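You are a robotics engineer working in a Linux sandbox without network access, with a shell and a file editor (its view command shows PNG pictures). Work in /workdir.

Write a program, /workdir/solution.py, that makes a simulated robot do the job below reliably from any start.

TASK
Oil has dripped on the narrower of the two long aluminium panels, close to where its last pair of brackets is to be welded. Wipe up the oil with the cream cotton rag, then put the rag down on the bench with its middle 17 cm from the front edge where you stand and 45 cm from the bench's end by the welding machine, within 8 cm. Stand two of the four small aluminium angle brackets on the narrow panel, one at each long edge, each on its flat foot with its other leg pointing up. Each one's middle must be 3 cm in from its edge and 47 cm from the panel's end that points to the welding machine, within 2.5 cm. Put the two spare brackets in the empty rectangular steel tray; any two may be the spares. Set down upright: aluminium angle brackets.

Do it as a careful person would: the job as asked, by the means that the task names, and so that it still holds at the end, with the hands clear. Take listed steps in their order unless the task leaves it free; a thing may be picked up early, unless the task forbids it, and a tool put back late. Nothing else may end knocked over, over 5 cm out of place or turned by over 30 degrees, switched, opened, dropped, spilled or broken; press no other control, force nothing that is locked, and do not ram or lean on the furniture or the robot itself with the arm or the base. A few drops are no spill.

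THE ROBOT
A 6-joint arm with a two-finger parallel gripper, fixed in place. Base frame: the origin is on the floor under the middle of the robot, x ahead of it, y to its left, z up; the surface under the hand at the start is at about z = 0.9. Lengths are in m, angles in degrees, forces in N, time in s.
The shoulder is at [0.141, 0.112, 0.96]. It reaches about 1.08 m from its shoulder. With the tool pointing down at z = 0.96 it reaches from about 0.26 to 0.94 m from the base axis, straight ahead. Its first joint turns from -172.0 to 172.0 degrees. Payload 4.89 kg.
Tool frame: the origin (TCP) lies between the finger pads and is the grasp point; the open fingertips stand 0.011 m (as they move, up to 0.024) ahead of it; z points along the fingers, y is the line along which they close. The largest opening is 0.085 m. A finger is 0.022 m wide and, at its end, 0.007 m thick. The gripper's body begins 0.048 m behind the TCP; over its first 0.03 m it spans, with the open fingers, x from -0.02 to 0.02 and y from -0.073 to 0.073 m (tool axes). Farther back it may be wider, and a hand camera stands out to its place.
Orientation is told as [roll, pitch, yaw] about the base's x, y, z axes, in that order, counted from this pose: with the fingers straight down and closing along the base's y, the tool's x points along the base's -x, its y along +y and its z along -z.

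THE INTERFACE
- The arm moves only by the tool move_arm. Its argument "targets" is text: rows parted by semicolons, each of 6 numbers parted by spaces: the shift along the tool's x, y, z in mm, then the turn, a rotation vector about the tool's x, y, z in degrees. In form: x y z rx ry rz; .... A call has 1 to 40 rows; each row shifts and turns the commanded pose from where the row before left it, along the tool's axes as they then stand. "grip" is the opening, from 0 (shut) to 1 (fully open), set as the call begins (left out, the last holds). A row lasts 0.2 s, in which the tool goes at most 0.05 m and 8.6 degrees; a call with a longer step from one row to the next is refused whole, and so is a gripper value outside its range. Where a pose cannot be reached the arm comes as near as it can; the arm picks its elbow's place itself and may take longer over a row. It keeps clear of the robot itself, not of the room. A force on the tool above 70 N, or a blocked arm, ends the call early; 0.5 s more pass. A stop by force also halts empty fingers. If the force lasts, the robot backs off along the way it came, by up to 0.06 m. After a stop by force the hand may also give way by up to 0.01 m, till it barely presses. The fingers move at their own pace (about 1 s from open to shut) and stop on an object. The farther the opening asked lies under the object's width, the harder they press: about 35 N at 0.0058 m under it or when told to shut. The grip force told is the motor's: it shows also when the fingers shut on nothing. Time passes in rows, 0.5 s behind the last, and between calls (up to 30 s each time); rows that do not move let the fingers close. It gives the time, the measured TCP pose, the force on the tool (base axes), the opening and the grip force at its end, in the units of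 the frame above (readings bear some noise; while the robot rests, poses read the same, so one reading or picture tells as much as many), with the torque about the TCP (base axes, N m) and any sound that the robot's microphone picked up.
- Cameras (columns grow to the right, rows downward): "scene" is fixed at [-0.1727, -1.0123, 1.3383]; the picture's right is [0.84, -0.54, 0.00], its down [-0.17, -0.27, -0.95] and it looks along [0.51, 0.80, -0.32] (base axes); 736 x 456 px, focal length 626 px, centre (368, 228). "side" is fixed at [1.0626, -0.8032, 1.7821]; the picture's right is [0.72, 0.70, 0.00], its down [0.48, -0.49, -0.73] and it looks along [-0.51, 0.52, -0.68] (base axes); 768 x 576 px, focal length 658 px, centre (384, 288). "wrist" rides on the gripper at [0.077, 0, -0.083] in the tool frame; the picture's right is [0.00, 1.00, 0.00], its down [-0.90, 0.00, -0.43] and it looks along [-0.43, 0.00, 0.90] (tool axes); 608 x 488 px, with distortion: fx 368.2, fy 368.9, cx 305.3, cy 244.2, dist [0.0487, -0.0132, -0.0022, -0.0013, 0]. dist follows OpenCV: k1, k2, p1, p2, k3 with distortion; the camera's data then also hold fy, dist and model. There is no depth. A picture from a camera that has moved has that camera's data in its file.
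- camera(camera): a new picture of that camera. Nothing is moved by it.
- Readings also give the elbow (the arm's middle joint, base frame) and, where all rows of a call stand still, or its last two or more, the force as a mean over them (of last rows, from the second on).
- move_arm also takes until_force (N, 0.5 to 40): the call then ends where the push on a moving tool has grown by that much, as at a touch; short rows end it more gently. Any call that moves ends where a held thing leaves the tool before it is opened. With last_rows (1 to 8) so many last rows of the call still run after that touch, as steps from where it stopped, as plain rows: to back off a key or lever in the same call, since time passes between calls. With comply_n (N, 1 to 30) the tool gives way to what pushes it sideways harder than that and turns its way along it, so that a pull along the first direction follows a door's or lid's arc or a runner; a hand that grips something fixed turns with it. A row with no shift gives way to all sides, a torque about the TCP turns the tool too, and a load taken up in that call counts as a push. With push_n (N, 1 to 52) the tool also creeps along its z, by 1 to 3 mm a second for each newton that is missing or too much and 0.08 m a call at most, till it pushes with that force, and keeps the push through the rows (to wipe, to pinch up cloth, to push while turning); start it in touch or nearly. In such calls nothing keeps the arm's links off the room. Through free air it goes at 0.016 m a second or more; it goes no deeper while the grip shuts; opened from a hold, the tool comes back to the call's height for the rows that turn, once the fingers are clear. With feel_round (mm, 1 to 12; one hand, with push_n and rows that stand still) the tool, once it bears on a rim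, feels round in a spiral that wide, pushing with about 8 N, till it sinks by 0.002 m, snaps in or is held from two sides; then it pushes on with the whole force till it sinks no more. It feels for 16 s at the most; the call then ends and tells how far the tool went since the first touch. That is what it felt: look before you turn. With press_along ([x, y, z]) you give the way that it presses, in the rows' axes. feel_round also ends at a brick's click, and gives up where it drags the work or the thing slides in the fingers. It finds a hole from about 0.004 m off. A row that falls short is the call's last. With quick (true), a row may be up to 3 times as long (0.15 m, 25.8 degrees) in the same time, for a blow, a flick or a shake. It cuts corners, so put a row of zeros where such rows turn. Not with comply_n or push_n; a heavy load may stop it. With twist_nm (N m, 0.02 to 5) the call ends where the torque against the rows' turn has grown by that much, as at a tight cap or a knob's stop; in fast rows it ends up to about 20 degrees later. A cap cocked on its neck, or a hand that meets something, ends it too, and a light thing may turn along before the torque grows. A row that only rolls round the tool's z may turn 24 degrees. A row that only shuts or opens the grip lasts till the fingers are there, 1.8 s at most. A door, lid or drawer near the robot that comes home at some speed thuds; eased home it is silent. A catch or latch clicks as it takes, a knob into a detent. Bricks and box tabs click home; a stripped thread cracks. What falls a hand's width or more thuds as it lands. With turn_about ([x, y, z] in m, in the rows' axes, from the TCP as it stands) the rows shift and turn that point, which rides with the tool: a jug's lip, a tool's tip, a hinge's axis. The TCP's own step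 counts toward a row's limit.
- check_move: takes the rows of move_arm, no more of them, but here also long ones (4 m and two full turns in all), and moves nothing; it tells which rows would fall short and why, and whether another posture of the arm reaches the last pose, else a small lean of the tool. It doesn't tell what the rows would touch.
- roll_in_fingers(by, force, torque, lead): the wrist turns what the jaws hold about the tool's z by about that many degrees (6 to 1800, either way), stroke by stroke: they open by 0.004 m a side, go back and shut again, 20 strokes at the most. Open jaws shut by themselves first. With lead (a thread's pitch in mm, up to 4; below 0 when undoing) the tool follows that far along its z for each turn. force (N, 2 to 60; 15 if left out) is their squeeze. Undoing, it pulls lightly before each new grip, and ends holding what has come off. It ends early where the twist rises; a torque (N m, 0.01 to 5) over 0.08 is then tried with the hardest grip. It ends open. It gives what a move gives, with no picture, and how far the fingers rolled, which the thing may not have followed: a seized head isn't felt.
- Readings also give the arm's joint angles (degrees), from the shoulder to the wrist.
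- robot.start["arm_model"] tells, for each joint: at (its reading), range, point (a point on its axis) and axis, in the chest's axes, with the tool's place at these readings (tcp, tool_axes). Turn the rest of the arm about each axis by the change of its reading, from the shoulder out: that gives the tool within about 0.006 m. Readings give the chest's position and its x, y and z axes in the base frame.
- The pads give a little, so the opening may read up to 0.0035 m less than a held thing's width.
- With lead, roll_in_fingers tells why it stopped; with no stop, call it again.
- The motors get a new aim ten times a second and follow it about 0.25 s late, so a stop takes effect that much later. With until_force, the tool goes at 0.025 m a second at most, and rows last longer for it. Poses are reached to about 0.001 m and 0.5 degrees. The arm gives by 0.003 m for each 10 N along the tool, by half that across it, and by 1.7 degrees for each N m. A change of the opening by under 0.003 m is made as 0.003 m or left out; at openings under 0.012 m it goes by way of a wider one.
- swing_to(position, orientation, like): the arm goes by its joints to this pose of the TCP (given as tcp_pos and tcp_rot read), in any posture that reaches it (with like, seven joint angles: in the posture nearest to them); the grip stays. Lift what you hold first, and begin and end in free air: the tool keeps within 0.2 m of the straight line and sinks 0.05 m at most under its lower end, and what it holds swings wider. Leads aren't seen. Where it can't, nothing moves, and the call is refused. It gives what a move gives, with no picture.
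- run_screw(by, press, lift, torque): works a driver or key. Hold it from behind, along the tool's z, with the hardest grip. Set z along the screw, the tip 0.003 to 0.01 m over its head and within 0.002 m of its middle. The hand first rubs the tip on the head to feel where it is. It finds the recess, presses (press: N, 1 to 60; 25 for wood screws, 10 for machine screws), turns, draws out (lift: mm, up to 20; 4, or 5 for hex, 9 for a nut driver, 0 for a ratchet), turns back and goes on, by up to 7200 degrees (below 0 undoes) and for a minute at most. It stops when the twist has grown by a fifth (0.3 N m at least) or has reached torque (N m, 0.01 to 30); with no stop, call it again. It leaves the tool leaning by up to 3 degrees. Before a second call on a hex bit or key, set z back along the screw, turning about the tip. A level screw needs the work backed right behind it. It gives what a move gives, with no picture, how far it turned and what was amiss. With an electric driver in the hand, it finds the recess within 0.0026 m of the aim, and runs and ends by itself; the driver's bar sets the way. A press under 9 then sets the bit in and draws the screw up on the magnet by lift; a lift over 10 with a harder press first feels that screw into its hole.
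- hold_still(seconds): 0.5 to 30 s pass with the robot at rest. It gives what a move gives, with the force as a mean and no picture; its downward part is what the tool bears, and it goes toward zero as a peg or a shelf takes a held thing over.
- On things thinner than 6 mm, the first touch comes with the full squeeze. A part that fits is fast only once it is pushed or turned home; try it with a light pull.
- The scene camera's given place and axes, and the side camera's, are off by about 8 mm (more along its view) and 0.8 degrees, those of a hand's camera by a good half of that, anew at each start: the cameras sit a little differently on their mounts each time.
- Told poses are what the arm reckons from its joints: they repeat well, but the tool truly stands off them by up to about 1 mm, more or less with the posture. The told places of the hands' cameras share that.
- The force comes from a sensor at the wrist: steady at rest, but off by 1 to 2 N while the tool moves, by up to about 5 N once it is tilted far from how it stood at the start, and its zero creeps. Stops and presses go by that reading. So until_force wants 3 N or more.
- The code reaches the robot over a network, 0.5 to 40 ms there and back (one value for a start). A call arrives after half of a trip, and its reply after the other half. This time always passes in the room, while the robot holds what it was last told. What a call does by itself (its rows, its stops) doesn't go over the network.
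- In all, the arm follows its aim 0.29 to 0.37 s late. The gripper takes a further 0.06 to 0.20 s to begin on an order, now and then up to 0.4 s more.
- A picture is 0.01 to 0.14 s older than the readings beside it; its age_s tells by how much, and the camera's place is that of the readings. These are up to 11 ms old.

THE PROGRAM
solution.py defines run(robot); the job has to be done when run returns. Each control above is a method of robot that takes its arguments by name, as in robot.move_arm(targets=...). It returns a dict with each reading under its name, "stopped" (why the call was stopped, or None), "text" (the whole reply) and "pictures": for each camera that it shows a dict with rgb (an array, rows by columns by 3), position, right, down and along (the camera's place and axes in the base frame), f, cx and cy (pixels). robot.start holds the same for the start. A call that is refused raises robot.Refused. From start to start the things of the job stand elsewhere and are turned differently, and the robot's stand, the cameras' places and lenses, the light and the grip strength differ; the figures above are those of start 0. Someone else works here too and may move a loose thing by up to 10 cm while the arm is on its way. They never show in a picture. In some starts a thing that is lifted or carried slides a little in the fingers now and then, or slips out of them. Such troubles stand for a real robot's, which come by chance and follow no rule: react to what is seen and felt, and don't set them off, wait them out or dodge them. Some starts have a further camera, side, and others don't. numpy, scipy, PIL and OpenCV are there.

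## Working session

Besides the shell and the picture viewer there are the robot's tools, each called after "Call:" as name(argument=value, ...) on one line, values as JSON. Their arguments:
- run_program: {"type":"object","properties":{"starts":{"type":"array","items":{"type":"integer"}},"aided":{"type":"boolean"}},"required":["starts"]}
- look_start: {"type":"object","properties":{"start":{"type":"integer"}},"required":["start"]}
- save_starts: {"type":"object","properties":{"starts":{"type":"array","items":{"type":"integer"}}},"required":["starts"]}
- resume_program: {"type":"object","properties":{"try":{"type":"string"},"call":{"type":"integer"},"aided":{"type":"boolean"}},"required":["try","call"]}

Start 0 reads:
time: 0.0
tcp_pos: [0.576, -0.2053, 1.13]
tcp_rot: [0.1, 0.0, -0.1]
contact_force: [0.0, 0.0, 0.0]
ft_torque: [0.0, 0.0, 0.0]
finger_gap: 0.085
grip_force: 0.1
joint angles: [-35.7, 6.4, 0.0, 85.1, 91.5, 89.9, -35.6]
elbow: [0.102, -0.022, 1.382]
chest position: [-0.0, -0.0, 0.96]
chest axes: [[1.0, 0.0002, 0.0], [-0.0002, 1.0, 0.0], [0.0, 0.0, 1.0]]
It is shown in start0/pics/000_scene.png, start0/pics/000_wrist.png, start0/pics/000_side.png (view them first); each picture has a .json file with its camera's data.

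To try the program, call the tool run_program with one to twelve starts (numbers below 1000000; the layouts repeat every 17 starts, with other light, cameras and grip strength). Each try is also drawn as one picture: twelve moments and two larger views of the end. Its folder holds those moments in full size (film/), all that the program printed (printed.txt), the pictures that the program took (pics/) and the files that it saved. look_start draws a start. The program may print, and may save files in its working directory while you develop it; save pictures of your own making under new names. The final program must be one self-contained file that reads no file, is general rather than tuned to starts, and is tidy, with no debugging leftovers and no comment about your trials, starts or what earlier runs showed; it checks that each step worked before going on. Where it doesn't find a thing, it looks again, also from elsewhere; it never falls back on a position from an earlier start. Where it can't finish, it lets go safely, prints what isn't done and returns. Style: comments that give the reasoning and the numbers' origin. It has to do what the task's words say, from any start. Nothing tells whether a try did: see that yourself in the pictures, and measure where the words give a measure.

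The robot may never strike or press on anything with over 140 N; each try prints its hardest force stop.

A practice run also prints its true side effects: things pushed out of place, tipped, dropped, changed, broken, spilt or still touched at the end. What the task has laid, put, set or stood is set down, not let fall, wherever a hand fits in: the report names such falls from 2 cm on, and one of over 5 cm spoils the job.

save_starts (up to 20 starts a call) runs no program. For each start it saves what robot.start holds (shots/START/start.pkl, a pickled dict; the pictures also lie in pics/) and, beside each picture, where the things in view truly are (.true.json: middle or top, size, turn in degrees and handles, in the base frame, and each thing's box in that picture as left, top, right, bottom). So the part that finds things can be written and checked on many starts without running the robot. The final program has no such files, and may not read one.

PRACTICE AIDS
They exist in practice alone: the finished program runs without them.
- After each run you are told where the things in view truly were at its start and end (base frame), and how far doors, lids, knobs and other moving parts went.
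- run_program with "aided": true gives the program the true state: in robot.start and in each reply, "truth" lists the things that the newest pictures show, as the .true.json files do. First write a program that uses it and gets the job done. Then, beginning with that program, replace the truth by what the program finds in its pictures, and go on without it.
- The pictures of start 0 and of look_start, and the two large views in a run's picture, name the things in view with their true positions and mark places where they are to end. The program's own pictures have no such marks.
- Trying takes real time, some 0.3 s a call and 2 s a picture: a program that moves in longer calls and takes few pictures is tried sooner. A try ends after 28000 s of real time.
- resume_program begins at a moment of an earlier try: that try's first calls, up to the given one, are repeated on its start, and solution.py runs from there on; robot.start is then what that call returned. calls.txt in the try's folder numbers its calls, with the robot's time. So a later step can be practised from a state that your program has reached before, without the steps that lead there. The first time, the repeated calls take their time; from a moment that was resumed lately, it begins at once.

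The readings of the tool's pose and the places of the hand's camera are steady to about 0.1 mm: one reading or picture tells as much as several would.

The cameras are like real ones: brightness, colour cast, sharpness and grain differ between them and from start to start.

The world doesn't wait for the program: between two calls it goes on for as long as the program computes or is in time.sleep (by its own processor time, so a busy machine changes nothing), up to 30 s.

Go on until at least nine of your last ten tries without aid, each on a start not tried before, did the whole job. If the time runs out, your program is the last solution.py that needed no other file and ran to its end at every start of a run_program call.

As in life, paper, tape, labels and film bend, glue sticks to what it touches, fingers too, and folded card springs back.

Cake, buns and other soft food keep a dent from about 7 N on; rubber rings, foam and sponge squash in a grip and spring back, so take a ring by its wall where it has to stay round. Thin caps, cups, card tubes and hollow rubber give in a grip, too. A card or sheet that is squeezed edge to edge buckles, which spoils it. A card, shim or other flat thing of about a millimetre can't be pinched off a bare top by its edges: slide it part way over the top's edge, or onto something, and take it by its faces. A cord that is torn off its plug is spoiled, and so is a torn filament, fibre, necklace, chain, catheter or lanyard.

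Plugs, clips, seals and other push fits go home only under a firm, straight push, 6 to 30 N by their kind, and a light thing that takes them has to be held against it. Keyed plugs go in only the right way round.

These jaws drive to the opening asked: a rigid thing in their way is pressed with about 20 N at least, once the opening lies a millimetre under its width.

```bash
cd /workdir; ls -laR . | head -50; cat start0/pics/*.json; nproc; free -g; python3 -c "import cv2,scipy,numpy;print(cv2.__version__,scipy.__version__,numpy.__version__)"; pip list 2>/dev/null
```

```text
.:
total 16
drwxr-xr-x  4 agent agent 4096 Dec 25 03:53 .
drwxr-xr-x 22 root  root  4096 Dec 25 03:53 ..
drwxr-xr-x  2 agent agent 4096 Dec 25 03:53 pics
drwxr-xr-x  3 agent agent 4096 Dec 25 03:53 start0

./pics:
total 8
drwxr-xr-x 2 agent agent 4096 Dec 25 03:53 .
drwxr-xr-x 4 agent agent 4096 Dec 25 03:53 ..

./start0:
total 12
drwxr-xr-x 3 agent agent 4096 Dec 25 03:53 .
drwxr-xr-x 4 agent agent 4096 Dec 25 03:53 ..
drwxr-xr-x 2 agent agent 4096 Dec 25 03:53 pics

./start0/pics:
total 1404
drwxr-xr-x 2 agent agent   4096 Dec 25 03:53 .
drwxr-xr-x 3 agent agent   4096 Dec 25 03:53 ..
-rw-r--r-- 1 agent agent    198 Jan  1  1970 000_scene.json
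-rw-r--r-- 1 agent agent 476396 Jan  1  1970 000_scene.png
-rw-r--r-- 1 agent agent    197 Jan  1  1970 000_side.json
-rw-r--r-- 1 agent agent 582150 Jan  1  1970 000_side.png
-rw-r--r-- 1 agent agent    273 Jan  1  1970 000_wrist.json
-rw-r--r-- 1 agent agent 350431 Jan  1  1970 000_wrist.png
{"position": [-0.1727, -1.0123, 1.3383], "right": [0.8448, -0.535, 0.0], "down": [-0.1735, -0.2739, -0.946], "along": [0.5061, 0.7992, -0.3242], "f": 626.4, "cx": 368.0, "cy": 228.0, "age_s": 0.049}{"position": [1.0626, -0.8032, 1.7821], "right": [0.7158, 0.6983, 0.0], "down": [0.4763, -0.4882, -0.7313], "along": [-0.5107, 0.5235, -0.682], "f": 658.1, "cx": 384.0, "cy": 288.0, "age_s": 0.028}{"position": [0.4992, -0.2054, 1.2128], "right": [0.0007, 1.0, 0.0005], "down": [0.9025, -0.0008, 0.4308], "along": [0.4308, 0.0, -0.9025], "f": 368.2, "cx": 305.3, "cy": 244.2, "fy": 368.9, "dist": [0.0487, -0.0132, -0.0022, -0.0013, 0], "model": "radial", "age_s": 0.036}2
               total        used        free      shared  buff/cache   available
Mem:               3           0           3           0           0           3
Swap:              0           0           0
4.12.0 1.16.1 2.3.5
```

View /workdir/start0/pics/000_scene.png

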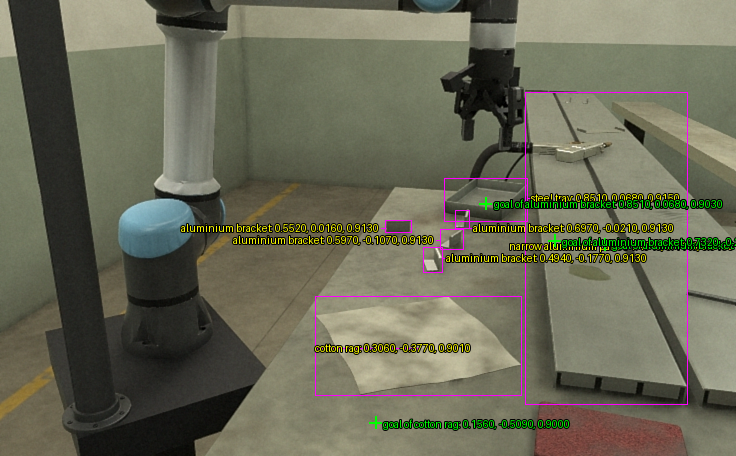

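View /workdir/start0/pics/000_wrist.png

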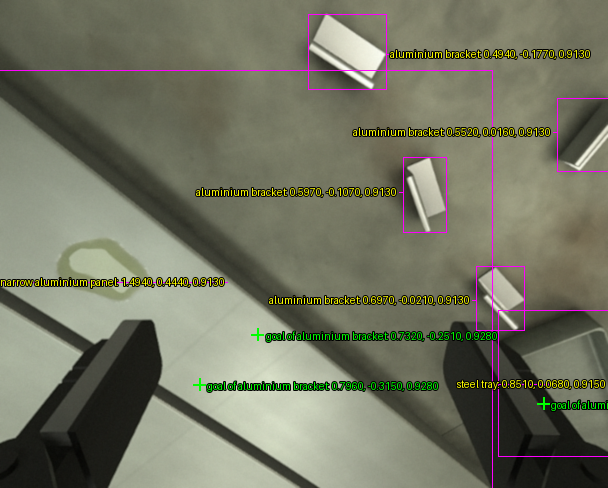

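View /workdir/start0/pics/000_side.png

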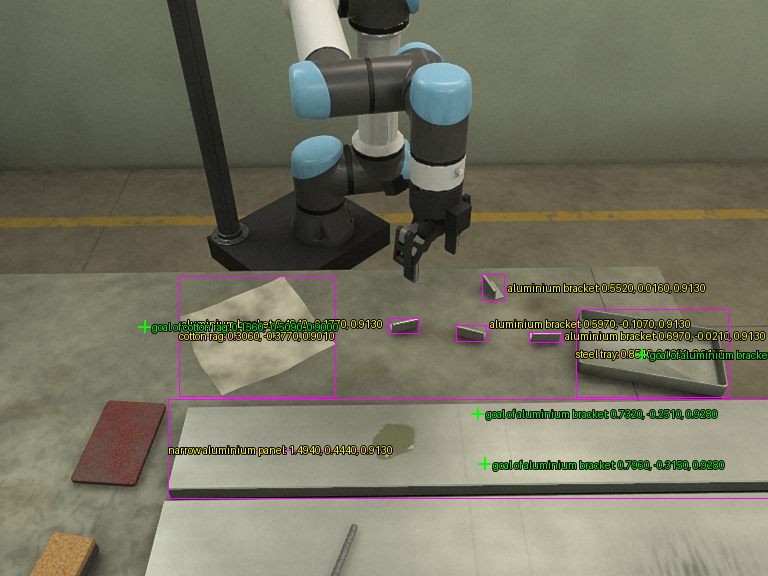

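Call:
save_starts(starts=[0,1,2,3,4,5,6,7,8,9,10,11,12,13,14,15,16])

```text
shots/0: start.pkl, pics/000_scene.true.json, pics/000_wrist.true.json, pics/000_side.true.json
shots/1: start.pkl, pics/000_scene.true.json, pics/000_wrist.true.json, pics/000_side.true.json
shots/2: start.pkl, pics/000_scene.true.json, pics/000_wrist.true.json, pics/000_side.true.json
shots/3: start.pkl, pics/000_scene.true.json, pics/000_wrist.true.json, pics/000_side.true.json
shots/4: start.pkl, pics/000_scene.true.json, pics/000_wrist.true.json, pics/000_side.true.json
shots/5: start.pkl, pics/000_scene.true.json, pics/000_wrist.true.json, pics/000_side.true.json
shots/6: start.pkl, pics/000_scene.true.json, pics/000_wrist.true.json, pics/000_side.true.json
shots/7: start.pkl, pics/000_scene.true.json, pics/000_wrist.true.json, pics/000_side.true.json
shots/8: start.pkl, pics/000_scene.true.json, pics/000_wrist.true.json, pics/000_side.true.json
shots/9: start.pkl, pics/000_scene.true.json, pics/000_wrist.true.json, pics/000_side.true.json
shots/10: start.pkl, pics/000_scene.true.json, pics/000_wrist.true.json, pics/000_side.true.json
shots/11: start.pkl, pics/000_scene.true.json, pics/000_wrist.true.json, pics/000_side.true.json
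shots/12: start.pkl, pics/000_scene.true.json, pics/000_wrist.true.json, pics/000_side.true.json
shots/13: start.pkl, pics/000_scene.true.json, pics/000_wrist.true.json, pics/000_side.true.json
shots/14: start.pkl, pics/000_scene.true.json, pics/000_wrist.true.json, pics/000_side.true.json
shots/15: start.pkl, pics/000_scene.true.json, pics/000_wrist.true.json, pics/000_side.true.json
shots/16: start.pkl, pics/000_scene.true.json, pics/000_wrist.true.json, pics/000_side.true.json
```

Call:
look_start(start=1)

```text
time: 0.0
tcp_pos: [0.532, -0.1766, 1.181]
tcp_rot: [0.0, -0.1, 0.0]
contact_force: [0.0, 0.0, 0.0]
ft_torque: [0.0, 0.0, 0.0]
finger_gap: 0.0852
grip_force: 0.0
joint angles: [-36.0, -0.6, 0.0, 85.1, 84.5, 89.9, -35.9]
elbow: [0.0599, 0.008, 1.3849]
chest position: [0.0, 0.0001, 0.96]
chest axes: [[1.0, 0.0002, 0.0], [-0.0002, 1.0, 0.0], [0.0, 0.0, 1.0]]
pictures: runs/002_start1/pics/000_scene.png, runs/002_start1/pics/000_wrist.png, runs/002_start1/pics/000_side.png
```

```bash
cd /workdir; cat shots/0/pics/*.true.json; echo; python3 -c "
import pickle
s=pickle.load(open('shots/0/start.pkl','rb'))
for k,v in s.items():
    if k!='pictures': print(k,v)
for k,v in s['pictures'].items(): print(k,{a:(b if a!='rgb' else b.shape) for a,b in v.items()})
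"
python3 -c "
import pickle,cv2,numpy as np
for cam in ['scene','side','wrist']:
  ims=[]
  for i in range(17):
    s=pickle.load(open(f'shots/{i}/start.pkl','rb'))
    im=s['pictures'][cam]['rgb'][:,:,::-1].copy()
    if cam=='scene': print(i,s['tcp_pos'],s['tcp_rot'],[(k,v['rgb'].shape,v['position']) for k,v in s['pictures'].items()])
    im=cv2.resize(im,(640,440));cv2.putText(im,str(i),(10,30),0,1,(0,0,255),2);ims.append(im)
  ims.append(ims[0]*0)
  for p in range(2):
    cv2.imwrite(f'pics/m_{cam}{p}.jpg',np.vstack([np.hstack(ims[p*9+r*3:p*9+r*3+3]) for r in range(3)]))
"
```

```text
{"time_s": 0.0, "things": [{"name": "cotton rag", "centre": [0.306, -0.377, 0.901], "corners": [[0.384, -0.506, 0.901], [0.435, -0.294, 0.901], [0.221, -0.242, 0.901], [0.171, -0.454, 0.901]], "top_z": 0.903, "own_corners": [[0.221, -0.242, 0.901], [0.171, -0.454, 0.901], [0.384, -0.506, 0.901], [0.435, -0.294, 0.901]], "lies_open": 1.0, "box": [315, 296, 521, 395]}, {"name": "front strip on the welding bench", "top": [0.339, -0.297, 0.9], "size": [1.4, 0.25], "yaw": -135.0}, {"name": "aluminium bracket", "centre": [0.697, -0.021, 0.913], "size": [0.05, 0.025, 0.027], "yaw": -135.0, "tilt": 0, "foot_top_z": [0.9, 0.927], "box": [455, 210, 469, 228]}, {"name": "narrow aluminium panel", "centre": [1.494, 0.444, 0.913], "size": [3.0, 0.151, 0.025], "yaw": -135.0, "tilt": 0, "foot_top_z": [0.9, 0.925], "box": [525, 92, 687, 404]}, {"name": "aluminium bracket", "centre": [0.597, -0.107, 0.913], "size": [0.05, 0.025, 0.027], "yaw": -155.0, "tilt": 0, "foot_top_z": [0.9, 0.927], "box": [440, 229, 463, 249]}, {"name": "aluminium bracket", "centre": [0.552, 0.016, 0.913], "size": [0.05, 0.025, 0.027], "yaw": 154.0, "tilt": 0, "foot_top_z": [0.9, 0.927], "box": [385, 220, 411, 232]}, {"name": "steel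 tray", "top": [0.851, 0.068, 0.903], "size": [0.22, 0.12], "yaw": 31.0}, {"name": "aluminium bracket", "centre": [0.494, -0.177, 0.913], "size": [0.05, 0.025, 0.027], "yaw": -119.0, "tilt": 0, "foot_top_z": [0.9, 0.927], "box": [423, 247, 442, 272]}, {"name": "steel tray", "centre": [0.851, 0.068, 0.915], "size": [0.24, 0.135, 0.03], "yaw": 31.0, "tilt": 0, "foot_top_z": [0.9, 0.93], "box": [444, 178, 527, 221]}]}{"time_s": 0.0, "things": [{"name": "cotton rag", "centre": [0.306, -0.377, 0.901], "corners": [[0.384, -0.506, 0.901], [0.435, -0.294, 0.901], [0.221, -0.242, 0.901], [0.171, -0.454, 0.901]], "top_z": 0.903, "own_corners": [[0.221, -0.242, 0.901], [0.171, -0.454, 0.901], [0.384, -0.506, 0.901], [0.435, -0.294, 0.901]], "lies_open": 1.0, "box": [179, 276, 335, 396]}, {"name": "front strip on the welding bench", "top": [0.339, -0.297, 0.9], "size": [1.4, 0.25], "yaw": -135.0}, {"name": "aluminium bracket", "centre": [0.697, -0.021, 0.913], "size": [0.05, 0.025, 0.027], "yaw": -135.0, "tilt": 0, "foot_top_z": [0.9, 0.927], "box": [529, 332, 561, 342]}, {"name": "narrow aluminium panel", "centre": [1.494, 0.444, 0.913], "size": [3.0, 0.151, 0.025], "yaw": -135.0, "tilt": 0, "foot_top_z": [0.9, 0.925], "box": [168, 399, 768, 498]}, {"name": "aluminium bracket", "centre": [0.597, -0.107, 0.913], "size": [0.05, 0.025, 0.027], "yaw": -155.0, "tilt": 0, "foot_top_z": [0.9, 0.927], "box": [456, 325, 486, 341]}, {"name": "aluminium bracket", "centre": [0.552, 0.016, 0.913], "size": [0.05, 0.025, 0.027], "yaw": 154.0, "tilt": 0, "foot_top_z": [0.9, 0.927], "box": [482, 274, 504, 300]}, {"name": "steel tray", "top": [0.851, 0.068, 0.903], "size": [0.22, 0.12], "yaw": 31.0}, {"name": "aluminium bracket", "centre": [0.494, -0.177, 0.913], "size": [0.05, 0.025, 0.027], "yaw":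 -119.0, "tilt": 0, "foot_top_z": [0.9, 0.927], "box": [389, 318, 419, 333]}, {"name": "steel tray", "centre": [0.851, 0.068, 0.915], "size": [0.24, 0.135, 0.03], "yaw": 31.0, "tilt": 0, "foot_top_z": [0.9, 0.93], "box": [576, 309, 728, 397]}]}{"time_s": 0.0, "things": [{"name": "cotton rag", "centre": [0.306, -0.377, 0.901], "corners": [[0.384, -0.506, 0.901], [0.435, -0.294, 0.901], [0.221, -0.242, 0.901], [0.171, -0.454, 0.901]], "top_z": 0.903, "own_corners": [[0.221, -0.242, 0.901], [0.171, -0.454, 0.901], [0.384, -0.506, 0.901], [0.435, -0.294, 0.901]], "lies_open": 1.0}, {"name": "front strip on the welding bench", "top": [0.339, -0.297, 0.9], "size": [1.4, 0.25], "yaw": -135.0}, {"name": "aluminium bracket", "centre": [0.697, -0.021, 0.913], "size": [0.05, 0.025, 0.027], "yaw": -135.0, "tilt": 0, "foot_top_z": [0.9, 0.927], "box": [476, 266, 524, 330]}, {"name": "narrow aluminium panel", "centre": [1.494, 0.444, 0.913], "size": [3.0, 0.151, 0.025], "yaw": -135.0, "tilt": 0, "foot_top_z": [0.9, 0.925], "box": [-8, 70, 492, 494]}, {"name": "aluminium bracket", "centre": [0.597, -0.107, 0.913], "size": [0.05, 0.025, 0.027], "yaw": -155.0, "tilt": 0, "foot_top_z": [0.9, 0.927], "box": [403, 157, 446, 232]}, {"name": "aluminium bracket", "centre": [0.552, 0.016, 0.913], "size": [0.05, 0.025, 0.027], "yaw": 154.0, "tilt": 0, "foot_top_z": [0.9, 0.927], "box": [557, 98, 616, 171]}, {"name": "steel tray", "top": [0.851, 0.068, 0.903], "size": [0.22, 0.12], "yaw": 31.0}, {"name": "aluminium bracket", "centre": [0.494, -0.177, 0.913], "size": [0.05, 0.025, 0.027], "yaw": -119.0, "tilt": 0, "foot_top_z": [0.9, 0.927], "box": [308, 14, 386, 89]}, {"name": "steel tray", "centre": [0.851, 0.068, 0.915], "size": [0.24, 0.135, 0.03], "yaw": 31.0, "tilt": 0, "foot_top_z": [0.9, 0.93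], "box": [498, 310, 616, 456]}]}
stopped None
text time: 0.0
tcp_pos: [0.576, -0.2053, 1.13]
tcp_rot: [0.1, 0.0, -0.1]
contact_force: [0.0, 0.0, 0.0]
ft_torque: [0.0, 0.0, 0.0]
finger_gap: 0.085
grip_force: 0.1
joint angles: [-35.7, 6.4, 0.0, 85.1, 91.5, 89.9, -35.6]
elbow: [0.102, -0.022, 1.382]
chest position: [-0.0, -0.0, 0.96]
chest axes: [[1.0, 0.0002, 0.0], [-0.0002, 1.0, 0.0], [0.0, 0.0, 1.0]]
time 0.0
tcp_pos [0.576, -0.2053, 1.13]
tcp_rot [0.1, 0.0, -0.1]
contact_force [0.0, 0.0, 0.0]
ft_torque [0.0, 0.0, 0.0]
finger_gap 0.085
grip_force 0.1
joint angles [-35.7, 6.4, 0.0, 85.1, 91.5, 89.9, -35.6]
elbow [0.102, -0.022, 1.382]
chest position [-0.0, -0.0, 0.96]
chest axes [[1.0, 0.0002, 0.0], [-0.0002, 1.0, 0.0], [0.0, 0.0, 1.0]]
arm_model {'at': [-35.71, 6.38, 0.0, 85.11, 91.45, 89.91, -35.59], 'range': [[-170.0, 170.0], [-95.0, 112.0], [0.0, 0.0], [2.0, 164.0], [-66.0, 273.0], [-170.0, 170.0], [-175.0, 175.0]], 'point': [[0.06, 0.0, 0.0], [0.1405, 0.1121, 0.0], [0.1405, 0.1121, 0.0], [0.1025, -0.0219, 0.4224], [0.4207, -0.2506, 0.4121], [0.4948, -0.1475, 0.4121], [0.576, -0.2057, 0.3121]], 'axis': [[0.0, 0.0, 1.0], [0.5836, 0.812, 0.0], [0.0, 0.0, 0.0], [0.5836, 0.812, 0.0], [-0.5836, -0.812, 0.0], [-0.812, 0.5836, 0.0007], [0.0003, 0.0017, -1.0]], 'slides': [False, False, False, False, False, False, False], 'tcp': [0.5761, -0.2054, 0.17], 'tool_axes': [[-1.0, 0.002, -0.0003], [0.002, 1.0, 0.0017], [0.0003, 0.0017, -1.0]]}
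scene {'position': array([-0.1727, -1.0123,  1.3383]), 'right': array([ 0.8448, -0.535 ,  0.    ]), 'down': array([-0.1735, -0.2739, -0.946 ]), 'along': array([ 0.5061,  0.7992, -0.3242]), 'f': 626.4, 'cx': 368.0, 'cy': 228.0, 'age_s': 0.049, 'rgb': (456, 736, 3)}
wrist {'position': array([ 0.4992, -0.2054,  1.2128]), 'right': array([7.e-04, 1.e+00, 5.e-04]), 'down': array([ 9.025e-01, -8.000e-04,  4.308e-01]), 'along': array([ 0.4308,  0.    , -0.9025]), 'f': 368.2, 'cx': 305.3, 'cy': 244.2, 'fy': 368.9, 'dist': array([ 0.0487, -0.0132, -0.0022, -0.0013,  0.    ]), 'model': 'radial', 'age_s': 0.036, 'rgb': (488, 608, 3)}
side {'position': array([ 1.0626, -0.8032,  1.7821]), 'right': array([0.7158, 0.6983, 0.    ]), 'down': array([ 0.4763, -0.4882, -0.7313]), 'along': array([-0.5107,  0.5235, -0.682 ]), 'f': 658.1, 'cx': 384.0, 'cy': 288.0, 'age_s': 0.028, 'rgb': (576, 768, 3)}
0 [0.576, -0.2053, 1.13] [0.1, 0.0, -0.1] [('scene', (456, 736, 3), array([-0.1727, -1.0123,  1.3383])), ('wrist', (488, 608, 3), array([ 0.4992, -0.2054,  1.2128])), ('side', (576, 768, 3), array([ 1.0626, -0.8032,  1.7821]))]
1 [0.532, -0.1766, 1.181] [0.0, -0.1, 0.0] [('scene', (456, 736, 3), array([ 0.4054, -1.1894,  1.3197])), ('wrist', (488, 608, 3), array([ 0.4551, -0.1762,  1.2637])), ('side', (576, 768, 3), array([ 0.9391, -0.6645,  1.781 ]))]
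2 [0.5053, -0.2672, 1.1673] [0.0, 0.0, 0.0] [('scene', (456, 736, 3), array([1.4104, 0.0992, 1.4194])), ('wrist', (488, 608, 3), array([ 0.4282, -0.2671,  1.25  ])), ('side', (576, 768, 3), array([ 1.0574, -0.8649,  1.6424]))]
3 [0.4386, -0.3484, 1.1927] [0.0, 0.0, 0.0] [('scene', (456, 736, 3), array([1.0971, 0.9941, 1.4599])), ('wrist', (488, 608, 3), array([ 0.3619, -0.3484,  1.2756])), ('side', (576, 768, 3), array([ 1.1199, -0.6738,  1.8093]))]
4 [0.2378, -0.4834, 1.1273] [0.0, 0.0, 0.0] [('scene', (456, 736, 3), array([ 1.4155, -0.2795,  1.2402])), ('wrist', (488, 608, 3), array([ 0.161 , -0.4829,  1.2104])), ('side', (576, 768, 3), array([0.7066, 0.4055, 1.7878]))]
5 [0.5537, -0.0881, 1.2061] [-0.1, 0.0, 0.0] [('scene', (456, 736, 3), array([ 1.4991, -0.1682,  1.2672])), ('wrist', (488, 608, 3), array([ 0.4768, -0.0884,  1.2886])), ('side', (576, 768, 3), array([ 0.3027, -0.9093,  1.8159]))]
6 [0.3751, -0.3445, 1.1363] [0.0, 0.0, 0.1] [('scene', (456, 736, 3), array([0.787 , 0.8112, 1.3274])), ('wrist', (488, 608, 3), array([ 0.2986, -0.3446,  1.2192])), ('side', (576, 768, 3), array([ 1.2218, -0.73  ,  2.1707]))]
7 [0.2137, -0.5182, 1.1405] [0.0, 0.0, 0.0] [('scene', (456, 736, 3), array([ 1.476 , -0.154 ,  1.2306])), ('wrist', (488, 608, 3), array([ 0.1364, -0.5183,  1.2234])), ('side', (576, 768, 3), array([ 0.4485, -1.161 ,  1.5503]))]
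8 [0.3167, -0.3014, 1.1702] [0.0, 0.0, 0.0] [('scene', (456, 736, 3), array([ 1.4992, -0.1993,  1.2392])), ('wrist', (488, 608, 3), array([ 0.24  , -0.3015,  1.2529])), ('side', (576, 768, 3), array([ 1.1266, -0.5584,  1.7829]))]
9 [0.4905, -0.1768, 1.2101] [-0.1, 0.0, 0.0] [('scene', (456, 736, 3), array([ 1.7137, -0.2697,  1.6106])), ('wrist', (488, 608, 3), array([ 0.4137, -0.1768,  1.2927])), ('side', (576, 768, 3), array([-0.2094, -0.6072,  1.7783]))]
10 [0.2655, -0.3942, 1.1502] [-0.1, 0.0, 0.0] [('scene', (456, 736, 3), array([1.4334, 0.1088, 1.2771])), ('wrist', (488, 608, 3), array([ 0.1886, -0.3942,  1.2332])), ('side', (576, 768, 3), array([0.8705, 0.378 , 1.8016]))]
11 [0.5166, -0.3168, 1.1441] [0.0, 0.0, 0.0] [('scene', (456, 736, 3), array([-0.0863, -1.1108,  1.2733])), ('wrist', (488, 608, 3), array([ 0.4396, -0.3168,  1.2265])), ('side', (576, 768, 3), array([ 1.1407, -0.5719,  1.6876]))]
12 [0.478, 0.2685, 1.1726] [0.0, -0.2, 0.0] [('scene', (456, 736, 3), array([-0.2969, -0.7708,  1.4384])), ('wrist', (488, 608, 3), array([0.401 , 0.2682, 1.2552])), ('side', (576, 768, 3), array([ 1.1596, -0.398 ,  1.8314]))]
13 [0.5936, -0.0519, 1.1333] [0.0, 0.0, 0.1] [('scene', (456, 736, 3), array([-0.3419, -0.7771,  1.339 ])), ('wrist', (488, 608, 3), array([ 0.5167, -0.052 ,  1.2158])), ('side', (576, 768, 3), array([ 1.0633, -0.6843,  1.78  ]))]
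14 [0.2841, -0.3322, 1.2059] [0.0, 0.0, 0.0] [('scene', (456, 736, 3), array([1.4626, 0.0285, 1.4527])), ('wrist', (488, 608, 3), array([ 0.2073, -0.3325,  1.2887])), ('side', (576, 768, 3), array([ 1.1783, -0.5714,  1.8037]))]
15 [0.5584, 0.0512, 1.181] [0.0, -0.1, 0.0] [('scene', (456, 736, 3), array([ 1.3108, -0.6811,  1.4297])), ('wrist', (488, 608, 3), array([0.4816, 0.0517, 1.2634])), ('side', (576, 768, 3), array([-0.1202, -0.754 ,  1.714 ]))]
16 [0.4697, -0.0207, 1.1951] [-0.1, 0.0, 0.1] [('scene', (456, 736, 3), array([-0.1291, -1.0433,  1.2402])), ('wrist', (488, 608, 3), array([ 0.3927, -0.0207,  1.2779])), ('side', (576, 768, 3), array([ 1.3298, -0.0606,  1.6233]))]
```

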